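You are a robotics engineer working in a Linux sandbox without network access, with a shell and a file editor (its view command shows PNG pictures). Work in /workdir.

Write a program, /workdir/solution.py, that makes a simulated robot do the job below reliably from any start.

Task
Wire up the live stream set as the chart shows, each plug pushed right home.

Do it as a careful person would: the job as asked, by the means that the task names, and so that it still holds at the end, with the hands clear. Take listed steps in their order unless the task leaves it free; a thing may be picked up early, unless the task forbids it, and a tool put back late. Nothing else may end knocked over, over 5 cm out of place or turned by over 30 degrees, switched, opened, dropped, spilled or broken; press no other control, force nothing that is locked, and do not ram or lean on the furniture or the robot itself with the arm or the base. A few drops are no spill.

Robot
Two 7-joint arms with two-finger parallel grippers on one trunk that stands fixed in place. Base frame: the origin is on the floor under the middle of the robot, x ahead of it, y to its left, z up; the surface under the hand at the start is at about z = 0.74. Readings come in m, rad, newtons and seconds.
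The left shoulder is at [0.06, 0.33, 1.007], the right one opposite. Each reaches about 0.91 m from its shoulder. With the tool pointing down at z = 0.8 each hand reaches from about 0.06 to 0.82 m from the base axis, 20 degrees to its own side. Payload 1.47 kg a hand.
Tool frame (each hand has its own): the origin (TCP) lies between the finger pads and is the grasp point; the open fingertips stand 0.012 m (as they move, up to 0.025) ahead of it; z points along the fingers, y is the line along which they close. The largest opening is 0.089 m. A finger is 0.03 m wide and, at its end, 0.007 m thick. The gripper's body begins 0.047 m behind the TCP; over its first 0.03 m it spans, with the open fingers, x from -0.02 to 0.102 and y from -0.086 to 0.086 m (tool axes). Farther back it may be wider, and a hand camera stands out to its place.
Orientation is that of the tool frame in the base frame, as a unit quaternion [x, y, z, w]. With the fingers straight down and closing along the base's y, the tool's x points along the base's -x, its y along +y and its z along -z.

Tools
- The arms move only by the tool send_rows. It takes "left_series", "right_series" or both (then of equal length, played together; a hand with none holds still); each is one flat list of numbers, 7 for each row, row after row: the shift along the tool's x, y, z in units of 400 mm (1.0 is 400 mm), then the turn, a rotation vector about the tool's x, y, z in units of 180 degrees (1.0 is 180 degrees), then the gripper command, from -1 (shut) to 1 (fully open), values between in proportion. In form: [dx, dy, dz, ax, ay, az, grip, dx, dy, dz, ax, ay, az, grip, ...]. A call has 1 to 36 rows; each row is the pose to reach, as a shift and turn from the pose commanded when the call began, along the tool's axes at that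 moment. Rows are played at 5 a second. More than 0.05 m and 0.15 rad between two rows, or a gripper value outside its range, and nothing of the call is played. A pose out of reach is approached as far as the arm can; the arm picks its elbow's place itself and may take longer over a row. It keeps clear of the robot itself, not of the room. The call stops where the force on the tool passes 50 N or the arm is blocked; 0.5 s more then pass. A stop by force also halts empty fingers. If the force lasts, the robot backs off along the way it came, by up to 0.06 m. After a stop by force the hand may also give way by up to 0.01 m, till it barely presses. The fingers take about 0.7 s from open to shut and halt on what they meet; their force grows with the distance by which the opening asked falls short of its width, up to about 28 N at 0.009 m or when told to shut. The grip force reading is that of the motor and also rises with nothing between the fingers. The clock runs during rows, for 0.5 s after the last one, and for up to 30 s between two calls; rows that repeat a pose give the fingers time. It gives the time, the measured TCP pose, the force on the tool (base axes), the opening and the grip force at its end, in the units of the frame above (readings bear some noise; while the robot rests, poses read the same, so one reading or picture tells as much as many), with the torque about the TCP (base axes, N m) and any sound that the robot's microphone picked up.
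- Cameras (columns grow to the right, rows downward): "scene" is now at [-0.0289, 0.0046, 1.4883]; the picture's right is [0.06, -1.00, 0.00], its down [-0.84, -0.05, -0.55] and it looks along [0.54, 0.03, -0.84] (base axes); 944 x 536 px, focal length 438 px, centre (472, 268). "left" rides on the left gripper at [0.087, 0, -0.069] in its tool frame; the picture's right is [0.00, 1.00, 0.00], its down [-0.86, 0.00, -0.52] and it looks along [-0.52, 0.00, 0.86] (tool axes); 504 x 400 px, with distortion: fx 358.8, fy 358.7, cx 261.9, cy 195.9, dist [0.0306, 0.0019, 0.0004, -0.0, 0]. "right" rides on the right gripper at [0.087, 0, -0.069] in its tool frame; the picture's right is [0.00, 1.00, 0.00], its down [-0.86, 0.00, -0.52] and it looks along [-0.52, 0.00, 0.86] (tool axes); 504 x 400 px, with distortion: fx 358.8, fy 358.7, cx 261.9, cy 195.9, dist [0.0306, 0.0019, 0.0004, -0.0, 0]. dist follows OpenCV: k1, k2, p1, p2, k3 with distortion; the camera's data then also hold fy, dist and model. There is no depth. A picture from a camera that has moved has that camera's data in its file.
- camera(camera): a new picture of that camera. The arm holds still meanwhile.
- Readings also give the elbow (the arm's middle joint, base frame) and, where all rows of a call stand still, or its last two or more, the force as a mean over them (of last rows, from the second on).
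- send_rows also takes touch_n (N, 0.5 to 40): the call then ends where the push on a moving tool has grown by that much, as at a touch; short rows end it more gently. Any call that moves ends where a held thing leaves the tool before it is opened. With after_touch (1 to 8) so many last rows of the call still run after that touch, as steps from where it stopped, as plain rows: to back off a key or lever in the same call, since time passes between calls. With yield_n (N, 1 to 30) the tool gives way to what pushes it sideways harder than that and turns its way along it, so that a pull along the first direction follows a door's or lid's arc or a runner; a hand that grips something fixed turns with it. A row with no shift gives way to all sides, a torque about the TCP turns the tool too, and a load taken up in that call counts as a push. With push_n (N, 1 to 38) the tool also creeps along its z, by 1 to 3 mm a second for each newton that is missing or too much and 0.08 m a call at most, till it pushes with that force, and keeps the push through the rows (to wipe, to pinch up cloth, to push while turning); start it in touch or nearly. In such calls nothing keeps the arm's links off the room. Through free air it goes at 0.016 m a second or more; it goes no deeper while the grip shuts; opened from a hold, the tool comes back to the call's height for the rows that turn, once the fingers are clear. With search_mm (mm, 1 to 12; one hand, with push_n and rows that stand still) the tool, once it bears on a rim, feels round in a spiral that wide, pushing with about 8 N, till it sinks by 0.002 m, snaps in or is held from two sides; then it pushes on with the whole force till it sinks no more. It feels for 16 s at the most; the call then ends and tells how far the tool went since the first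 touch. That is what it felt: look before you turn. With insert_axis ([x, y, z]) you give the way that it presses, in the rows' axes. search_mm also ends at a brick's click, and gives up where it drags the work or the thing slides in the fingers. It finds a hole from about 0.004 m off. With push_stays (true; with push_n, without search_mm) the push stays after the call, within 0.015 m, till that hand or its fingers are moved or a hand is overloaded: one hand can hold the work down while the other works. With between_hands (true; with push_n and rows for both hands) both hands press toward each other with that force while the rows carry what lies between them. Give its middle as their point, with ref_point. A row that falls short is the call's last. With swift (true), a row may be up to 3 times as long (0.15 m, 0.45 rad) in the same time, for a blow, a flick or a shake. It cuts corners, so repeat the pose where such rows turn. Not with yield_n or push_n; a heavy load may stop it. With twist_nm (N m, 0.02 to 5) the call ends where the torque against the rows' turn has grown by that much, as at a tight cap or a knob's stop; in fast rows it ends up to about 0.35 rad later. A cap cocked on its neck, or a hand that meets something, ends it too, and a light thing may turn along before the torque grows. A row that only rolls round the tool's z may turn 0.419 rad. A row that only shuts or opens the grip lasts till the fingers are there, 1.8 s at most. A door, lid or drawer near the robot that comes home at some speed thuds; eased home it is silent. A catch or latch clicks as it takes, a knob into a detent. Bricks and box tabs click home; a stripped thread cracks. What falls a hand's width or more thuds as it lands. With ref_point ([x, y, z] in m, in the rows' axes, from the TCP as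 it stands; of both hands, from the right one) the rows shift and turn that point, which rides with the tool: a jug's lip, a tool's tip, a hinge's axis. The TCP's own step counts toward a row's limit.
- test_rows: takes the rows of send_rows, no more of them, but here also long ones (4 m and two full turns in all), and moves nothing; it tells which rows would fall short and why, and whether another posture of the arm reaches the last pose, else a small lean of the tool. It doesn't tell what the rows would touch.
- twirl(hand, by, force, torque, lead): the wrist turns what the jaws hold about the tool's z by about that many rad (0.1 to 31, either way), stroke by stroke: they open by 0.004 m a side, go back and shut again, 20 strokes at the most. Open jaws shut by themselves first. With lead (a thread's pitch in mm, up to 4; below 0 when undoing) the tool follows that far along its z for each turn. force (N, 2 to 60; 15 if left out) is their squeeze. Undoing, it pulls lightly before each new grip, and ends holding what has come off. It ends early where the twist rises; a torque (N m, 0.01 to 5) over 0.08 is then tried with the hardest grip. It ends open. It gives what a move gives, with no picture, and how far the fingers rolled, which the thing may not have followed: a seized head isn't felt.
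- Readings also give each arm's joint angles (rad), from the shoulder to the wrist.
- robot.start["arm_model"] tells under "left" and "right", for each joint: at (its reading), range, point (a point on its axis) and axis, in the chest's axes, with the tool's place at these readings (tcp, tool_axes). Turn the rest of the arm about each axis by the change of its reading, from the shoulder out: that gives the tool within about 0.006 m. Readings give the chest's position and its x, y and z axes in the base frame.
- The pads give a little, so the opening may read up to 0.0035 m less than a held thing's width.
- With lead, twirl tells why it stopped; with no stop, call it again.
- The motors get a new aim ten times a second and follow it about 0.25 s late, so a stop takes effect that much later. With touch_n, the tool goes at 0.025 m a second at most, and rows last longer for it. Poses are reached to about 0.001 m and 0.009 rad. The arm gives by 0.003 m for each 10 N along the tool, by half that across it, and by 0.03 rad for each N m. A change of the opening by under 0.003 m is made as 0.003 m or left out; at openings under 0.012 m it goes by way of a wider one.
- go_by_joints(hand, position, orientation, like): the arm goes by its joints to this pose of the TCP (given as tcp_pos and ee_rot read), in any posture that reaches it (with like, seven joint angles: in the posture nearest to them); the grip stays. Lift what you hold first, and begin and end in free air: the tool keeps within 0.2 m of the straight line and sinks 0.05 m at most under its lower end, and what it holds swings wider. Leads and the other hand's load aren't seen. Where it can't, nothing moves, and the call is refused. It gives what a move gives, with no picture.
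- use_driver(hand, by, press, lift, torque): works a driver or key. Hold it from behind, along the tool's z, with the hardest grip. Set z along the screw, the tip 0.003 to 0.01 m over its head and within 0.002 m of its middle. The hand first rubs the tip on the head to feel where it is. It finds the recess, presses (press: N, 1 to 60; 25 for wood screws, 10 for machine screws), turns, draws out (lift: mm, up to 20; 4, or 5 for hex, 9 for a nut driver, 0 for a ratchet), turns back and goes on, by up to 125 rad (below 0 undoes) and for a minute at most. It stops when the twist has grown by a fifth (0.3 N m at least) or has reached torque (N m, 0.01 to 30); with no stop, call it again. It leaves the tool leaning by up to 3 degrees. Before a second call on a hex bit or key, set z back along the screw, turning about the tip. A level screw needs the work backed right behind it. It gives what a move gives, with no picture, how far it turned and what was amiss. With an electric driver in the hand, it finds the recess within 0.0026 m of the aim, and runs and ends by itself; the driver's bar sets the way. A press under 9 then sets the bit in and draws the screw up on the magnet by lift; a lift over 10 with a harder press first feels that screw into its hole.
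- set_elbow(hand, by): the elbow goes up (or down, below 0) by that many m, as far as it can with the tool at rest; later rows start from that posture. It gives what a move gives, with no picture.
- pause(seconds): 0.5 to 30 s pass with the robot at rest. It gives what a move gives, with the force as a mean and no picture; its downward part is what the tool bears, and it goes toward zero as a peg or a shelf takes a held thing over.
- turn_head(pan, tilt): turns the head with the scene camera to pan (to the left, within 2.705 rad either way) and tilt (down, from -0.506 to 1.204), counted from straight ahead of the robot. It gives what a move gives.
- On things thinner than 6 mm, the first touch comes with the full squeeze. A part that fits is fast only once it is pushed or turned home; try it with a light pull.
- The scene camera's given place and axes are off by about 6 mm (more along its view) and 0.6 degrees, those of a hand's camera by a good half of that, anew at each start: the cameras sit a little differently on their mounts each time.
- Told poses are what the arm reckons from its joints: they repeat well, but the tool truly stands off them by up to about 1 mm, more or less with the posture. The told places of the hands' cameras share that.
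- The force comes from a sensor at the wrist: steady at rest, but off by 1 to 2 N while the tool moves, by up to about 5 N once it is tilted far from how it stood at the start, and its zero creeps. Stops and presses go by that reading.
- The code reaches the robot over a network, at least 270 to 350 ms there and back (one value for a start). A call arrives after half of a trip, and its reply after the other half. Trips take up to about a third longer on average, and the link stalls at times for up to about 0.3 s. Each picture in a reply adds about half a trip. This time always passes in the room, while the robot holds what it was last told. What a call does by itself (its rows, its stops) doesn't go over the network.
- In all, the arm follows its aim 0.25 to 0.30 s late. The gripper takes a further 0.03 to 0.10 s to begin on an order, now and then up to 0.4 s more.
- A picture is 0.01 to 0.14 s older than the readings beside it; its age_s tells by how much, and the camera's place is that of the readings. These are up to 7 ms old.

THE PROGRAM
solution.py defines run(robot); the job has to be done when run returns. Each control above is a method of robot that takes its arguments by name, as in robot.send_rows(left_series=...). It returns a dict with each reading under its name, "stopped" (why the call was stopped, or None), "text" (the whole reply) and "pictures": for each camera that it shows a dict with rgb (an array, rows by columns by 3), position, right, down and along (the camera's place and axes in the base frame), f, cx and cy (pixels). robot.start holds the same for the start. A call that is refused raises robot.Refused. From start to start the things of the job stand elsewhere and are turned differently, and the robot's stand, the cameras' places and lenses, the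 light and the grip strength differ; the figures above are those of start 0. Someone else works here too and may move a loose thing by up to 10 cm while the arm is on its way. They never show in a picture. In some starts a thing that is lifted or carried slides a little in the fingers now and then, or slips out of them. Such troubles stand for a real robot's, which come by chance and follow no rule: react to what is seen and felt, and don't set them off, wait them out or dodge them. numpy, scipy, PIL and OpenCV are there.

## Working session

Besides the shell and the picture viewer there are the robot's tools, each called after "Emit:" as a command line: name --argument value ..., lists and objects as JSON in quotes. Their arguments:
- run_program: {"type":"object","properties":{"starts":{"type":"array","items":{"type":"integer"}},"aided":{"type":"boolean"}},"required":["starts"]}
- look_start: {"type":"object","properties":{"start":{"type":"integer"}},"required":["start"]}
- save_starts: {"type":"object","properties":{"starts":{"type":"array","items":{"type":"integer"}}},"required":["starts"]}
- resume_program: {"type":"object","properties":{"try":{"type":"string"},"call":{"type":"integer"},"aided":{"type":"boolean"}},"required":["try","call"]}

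Start 0 reads:
time: 0.0
left_tcp_pos: [0.3731, 0.1183, 1.0716]
left_ee_rot: [0.0, 1.0, 0.0, 0.0]
left_contact_force: [0.0, 0.0, 0.0]
left_ft_torque: [0.0, 0.0, 0.0]
left_width: 0.0889
left_gripper_force: 0.1
left_joint angles: [1.063, -0.374, -0.382, 2.082, -0.138, 1.41, -2.416]
left_elbow: [0.0469, 0.3929, 1.2982]
right_tcp_pos: [0.4232, -0.1879, 1.0483]
right_ee_rot: [0.001, 1.0, 0.0, 0.0]
right_contact_force: [0.0, 0.0, 0.0]
right_ft_torque: [0.0, 0.0, 0.0]
right_width: 0.0889
right_gripper_force: 0.0
right_joint angles: [1.438, -0.51, -0.85, 2.1, -0.38, 1.408, -2.419]
right_elbow: [0.084, -0.4471, 1.2799]
chest position: [0.0, -0.0001, 1.0069]
chest axes: [[1.0, 0.0, 0.0], [0.0, 1.0, 0.0], [0.0, 0.0, 1.0]]
head pan, tilt: [0.063, 0.993]
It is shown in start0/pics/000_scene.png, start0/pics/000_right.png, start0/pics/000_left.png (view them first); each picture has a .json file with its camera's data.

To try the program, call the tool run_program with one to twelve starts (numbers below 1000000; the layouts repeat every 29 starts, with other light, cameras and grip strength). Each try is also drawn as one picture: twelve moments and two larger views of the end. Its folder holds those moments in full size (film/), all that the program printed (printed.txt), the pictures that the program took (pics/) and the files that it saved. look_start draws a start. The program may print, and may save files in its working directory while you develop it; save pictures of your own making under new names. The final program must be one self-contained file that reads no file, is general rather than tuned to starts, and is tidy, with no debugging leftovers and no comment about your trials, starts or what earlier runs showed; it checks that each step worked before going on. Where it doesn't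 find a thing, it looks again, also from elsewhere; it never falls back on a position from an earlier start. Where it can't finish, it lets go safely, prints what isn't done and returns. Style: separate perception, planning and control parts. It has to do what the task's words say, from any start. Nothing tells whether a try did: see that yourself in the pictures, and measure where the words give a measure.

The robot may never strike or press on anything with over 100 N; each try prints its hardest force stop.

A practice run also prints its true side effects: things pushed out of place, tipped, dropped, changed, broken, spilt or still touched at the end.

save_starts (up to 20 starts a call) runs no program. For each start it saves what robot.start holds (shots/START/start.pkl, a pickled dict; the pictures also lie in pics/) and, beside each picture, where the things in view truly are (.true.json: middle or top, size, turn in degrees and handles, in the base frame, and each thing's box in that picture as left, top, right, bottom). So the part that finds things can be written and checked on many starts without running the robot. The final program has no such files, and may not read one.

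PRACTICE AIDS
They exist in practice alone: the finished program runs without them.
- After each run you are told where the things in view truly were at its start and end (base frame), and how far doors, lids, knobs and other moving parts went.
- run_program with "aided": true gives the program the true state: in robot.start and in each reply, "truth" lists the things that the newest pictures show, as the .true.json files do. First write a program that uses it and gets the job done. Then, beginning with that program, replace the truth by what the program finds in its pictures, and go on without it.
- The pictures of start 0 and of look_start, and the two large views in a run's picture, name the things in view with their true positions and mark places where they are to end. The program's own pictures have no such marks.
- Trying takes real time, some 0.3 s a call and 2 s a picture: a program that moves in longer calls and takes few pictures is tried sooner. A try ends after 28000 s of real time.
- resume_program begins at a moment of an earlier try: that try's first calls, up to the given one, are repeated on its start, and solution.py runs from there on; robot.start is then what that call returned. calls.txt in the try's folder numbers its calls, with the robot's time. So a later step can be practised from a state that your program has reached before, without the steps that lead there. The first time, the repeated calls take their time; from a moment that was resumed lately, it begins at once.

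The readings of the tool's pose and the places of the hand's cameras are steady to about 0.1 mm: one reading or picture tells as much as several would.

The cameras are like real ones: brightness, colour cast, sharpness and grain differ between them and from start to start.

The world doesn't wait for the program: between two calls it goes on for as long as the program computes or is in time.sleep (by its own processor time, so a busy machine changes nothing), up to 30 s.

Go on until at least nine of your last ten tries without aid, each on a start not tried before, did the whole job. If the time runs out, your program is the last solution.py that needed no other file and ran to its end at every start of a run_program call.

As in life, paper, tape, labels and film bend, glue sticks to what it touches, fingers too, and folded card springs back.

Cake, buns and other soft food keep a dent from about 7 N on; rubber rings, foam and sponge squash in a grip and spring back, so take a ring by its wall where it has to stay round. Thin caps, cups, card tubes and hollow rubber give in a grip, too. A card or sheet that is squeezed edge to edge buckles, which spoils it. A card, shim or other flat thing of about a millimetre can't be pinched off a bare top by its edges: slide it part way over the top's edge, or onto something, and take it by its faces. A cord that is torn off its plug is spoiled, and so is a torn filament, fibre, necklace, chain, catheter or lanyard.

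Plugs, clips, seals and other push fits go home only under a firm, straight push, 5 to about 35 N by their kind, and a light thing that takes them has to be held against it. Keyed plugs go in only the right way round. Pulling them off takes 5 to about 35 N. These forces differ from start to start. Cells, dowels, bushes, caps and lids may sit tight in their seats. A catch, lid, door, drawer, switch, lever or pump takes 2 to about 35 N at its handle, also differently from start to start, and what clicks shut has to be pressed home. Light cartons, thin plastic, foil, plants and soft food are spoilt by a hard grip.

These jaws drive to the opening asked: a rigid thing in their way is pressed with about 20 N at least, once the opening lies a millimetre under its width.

```bash
cd /workdir; ls -laR . | head -50; cat start0/pics/*.json; nproc; free -g; python3 -c "import sys; print(sys.version)"; pip list 2>/dev/null
```

```text
.:
total 16
drwxr-xr-x  4 agent agent 4096 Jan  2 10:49 .
drwxr-xr-x 22 root  root  4096 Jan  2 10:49 ..
drwxr-xr-x  2 agent agent 4096 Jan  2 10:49 pics
drwxr-xr-x  3 agent agent 4096 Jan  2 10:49 start0

./pics:
total 8
drwxr-xr-x 2 agent agent 4096 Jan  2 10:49 .
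drwxr-xr-x 4 agent agent 4096 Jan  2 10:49 ..

./start0:
total 12
drwxr-xr-x 3 agent agent 4096 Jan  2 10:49 .
drwxr-xr-x 4 agent agent 4096 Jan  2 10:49 ..
drwxr-xr-x 2 agent agent 4096 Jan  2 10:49 pics

./start0/pics:
total 1296
drwxr-xr-x 2 agent agent   4096 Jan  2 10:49 .
drwxr-xr-x 3 agent agent   4096 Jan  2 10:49 ..
-rw-r--r-- 1 agent agent    269 Jan  1  1970 000_left.json
-rw-r--r-- 1 agent agent 250065 Jan  1  1970 000_left.png
-rw-r--r-- 1 agent agent    270 Jan  1  1970 000_right.json
-rw-r--r-- 1 agent agent 275136 Jan  1  1970 000_right.png
-rw-r--r-- 1 agent agent    198 Jan  1  1970 000_scene.json
-rw-r--r-- 1 agent agent 773364 Jan  1  1970 000_scene.png
{"position": [0.286, 0.1195, 1.141], "right": [0.0012, 1.0, -0.0001], "down": [0.8569, -0.001, 0.5154], "along": [0.5154, -0.0007, -0.8569], "f": 358.8, "cx": 261.9, "cy": 195.9, "fy": 358.7, "dist": [0.0306, 0.0019, 0.0004, -0.0, 0], "model": "radial", "age_s": 0.045}{"position": [0.3369, -0.1879, 1.1173], "right": [0.0024, 1.0, -0.0011], "down": [0.8566, -0.0015, 0.516], "along": [0.516, -0.0022, -0.8566], "f": 358.8, "cx": 261.9, "cy": 195.9, "fy": 358.7, "dist": [0.0306, 0.0019, 0.0004, -0.0, 0], "model": "radial", "age_s": 0.03}{"position": [-0.0289, 0.0046, 1.4883], "right": [0.0629, -0.998, 0.0], "down": [-0.8364, -0.0527, -0.5456], "along": [0.5445, 0.0343, -0.8381], "f": 437.5, "cx": 472.0, "cy": 268.0, "age_s": 0.045}2
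               total        used        free      shared  buff/cache   available
Mem:               3           0           3           0           0           3
Swap:              0           0           0
3.13.15 (main, Aug  5 2026, 12:25:43) [GCC 15.3.0]
```

View /workdir/start0/pics/000_scene.png

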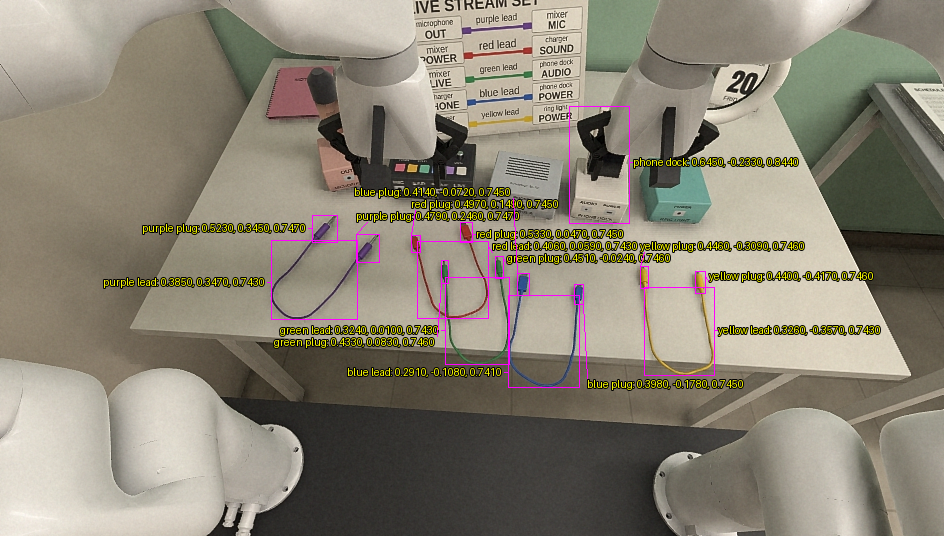

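View /workdir/start0/pics/000_right.png

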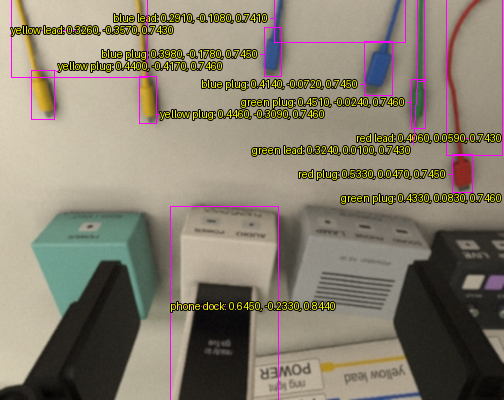

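View /workdir/start0/pics/000_left.png

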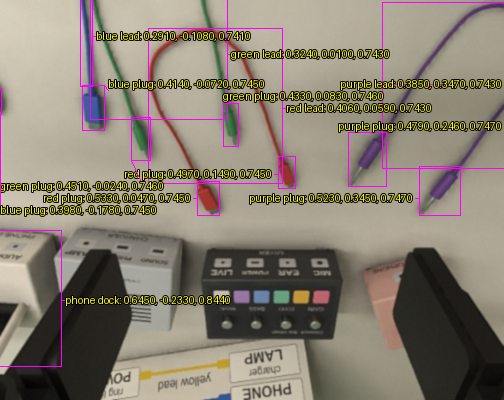

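Emit:
save_starts --starts '[0,1,2,3,4,5,6,7,8,9,10,11,12,13,14,15,16,17,18,19]'

```text
shots/0: start.pkl, pics/000_scene.true.json, pics/000_right.true.json, pics/000_left.true.json
shots/1: start.pkl, pics/000_scene.true.json, pics/000_right.true.json, pics/000_left.true.json
shots/2: start.pkl, pics/000_scene.true.json, pics/000_right.true.json, pics/000_left.true.json
shots/3: start.pkl, pics/000_scene.true.json, pics/000_right.true.json, pics/000_left.true.json
shots/4: start.pkl, pics/000_scene.true.json, pics/000_right.true.json, pics/000_left.true.json
shots/5: start.pkl, pics/000_scene.true.json, pics/000_right.true.json, pics/000_left.true.json
shots/6: start.pkl, pics/000_scene.true.json, pics/000_right.true.json, pics/000_left.true.json
shots/7: start.pkl, pics/000_scene.true.json, pics/000_right.true.json, pics/000_left.true.json
shots/8: start.pkl, pics/000_scene.true.json, pics/000_right.true.json, pics/000_left.true.json
shots/9: start.pkl, pics/000_scene.true.json, pics/000_right.true.json, pics/000_left.true.json
shots/10: start.pkl, pics/000_scene.true.json, pics/000_right.true.json, pics/000_left.true.json
shots/11: start.pkl, pics/000_scene.true.json, pics/000_right.true.json, pics/000_left.true.json
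shots/12: start.pkl, pics/000_scene.true.json, pics/000_right.true.json, pics/000_left.true.json
shots/13: start.pkl, pics/000_scene.true.json, pics/000_right.true.json, pics/000_left.true.json
shots/14: start.pkl, pics/000_scene.true.json, pics/000_right.true.json, pics/000_left.true.json
shots/15: start.pkl, pics/000_scene.true.json, pics/000_right.true.json, pics/000_left.true.json
shots/16: start.pkl, pics/000_scene.true.json, pics/000_right.true.json, pics/000_left.true.json
shots/17: start.pkl, pics/000_scene.true.json, pics/000_right.true.json, pics/000_left.true.json
shots/18: start.pkl, pics/000_scene.true.json, pics/000_right.true.json, pics/000_left.true.json
shots/19: start.pkl, pics/000_scene.true.json, pics/000_right.true.json, pics/000_left.true.json
```

Emit:
save_starts --starts '[20,21,22,23,24,25,26,27,28]'

```text
shots/20: start.pkl, pics/000_scene.true.json, pics/000_right.true.json, pics/000_left.true.json
shots/21: start.pkl, pics/000_scene.true.json, pics/000_right.true.json, pics/000_left.true.json
shots/22: start.pkl, pics/000_scene.true.json, pics/000_right.true.json, pics/000_left.true.json
shots/23: start.pkl, pics/000_scene.true.json, pics/000_right.true.json, pics/000_left.true.json
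shots/24: start.pkl, pics/000_scene.true.json, pics/000_right.true.json, pics/000_left.true.json
shots/25: start.pkl, pics/000_scene.true.json, pics/000_right.true.json, pics/000_left.true.json
shots/26: start.pkl, pics/000_scene.true.json, pics/000_right.true.json, pics/000_left.true.json
shots/27: start.pkl, pics/000_scene.true.json, pics/000_right.true.json, pics/000_left.true.json
shots/28: start.pkl, pics/000_scene.true.json, pics/000_right.true.json, pics/000_left.true.json
```

```bash
cd /workdir; mkdir -p v; python3 -c "
import cv2,numpy as np
for g in range(4):
    ims=[]
    for s in range(g*8,g*8+8):
        if s<29: im=cv2.imread(f'shots/{s}/pics/000_scene.png')[0:400,100:900].copy()
        else: im=np.zeros((400,800,3),np.uint8)
        cv2.putText(im,str(s),(5,30),0,1,(0,0,255),2)
        ims.append(im)
    cv2.imwrite(f'v/m{g}.png',np.vstack([np.hstack(ims[i:i+2]) for i in range(0,8,2)]))
"
```

```text
(no output)
```

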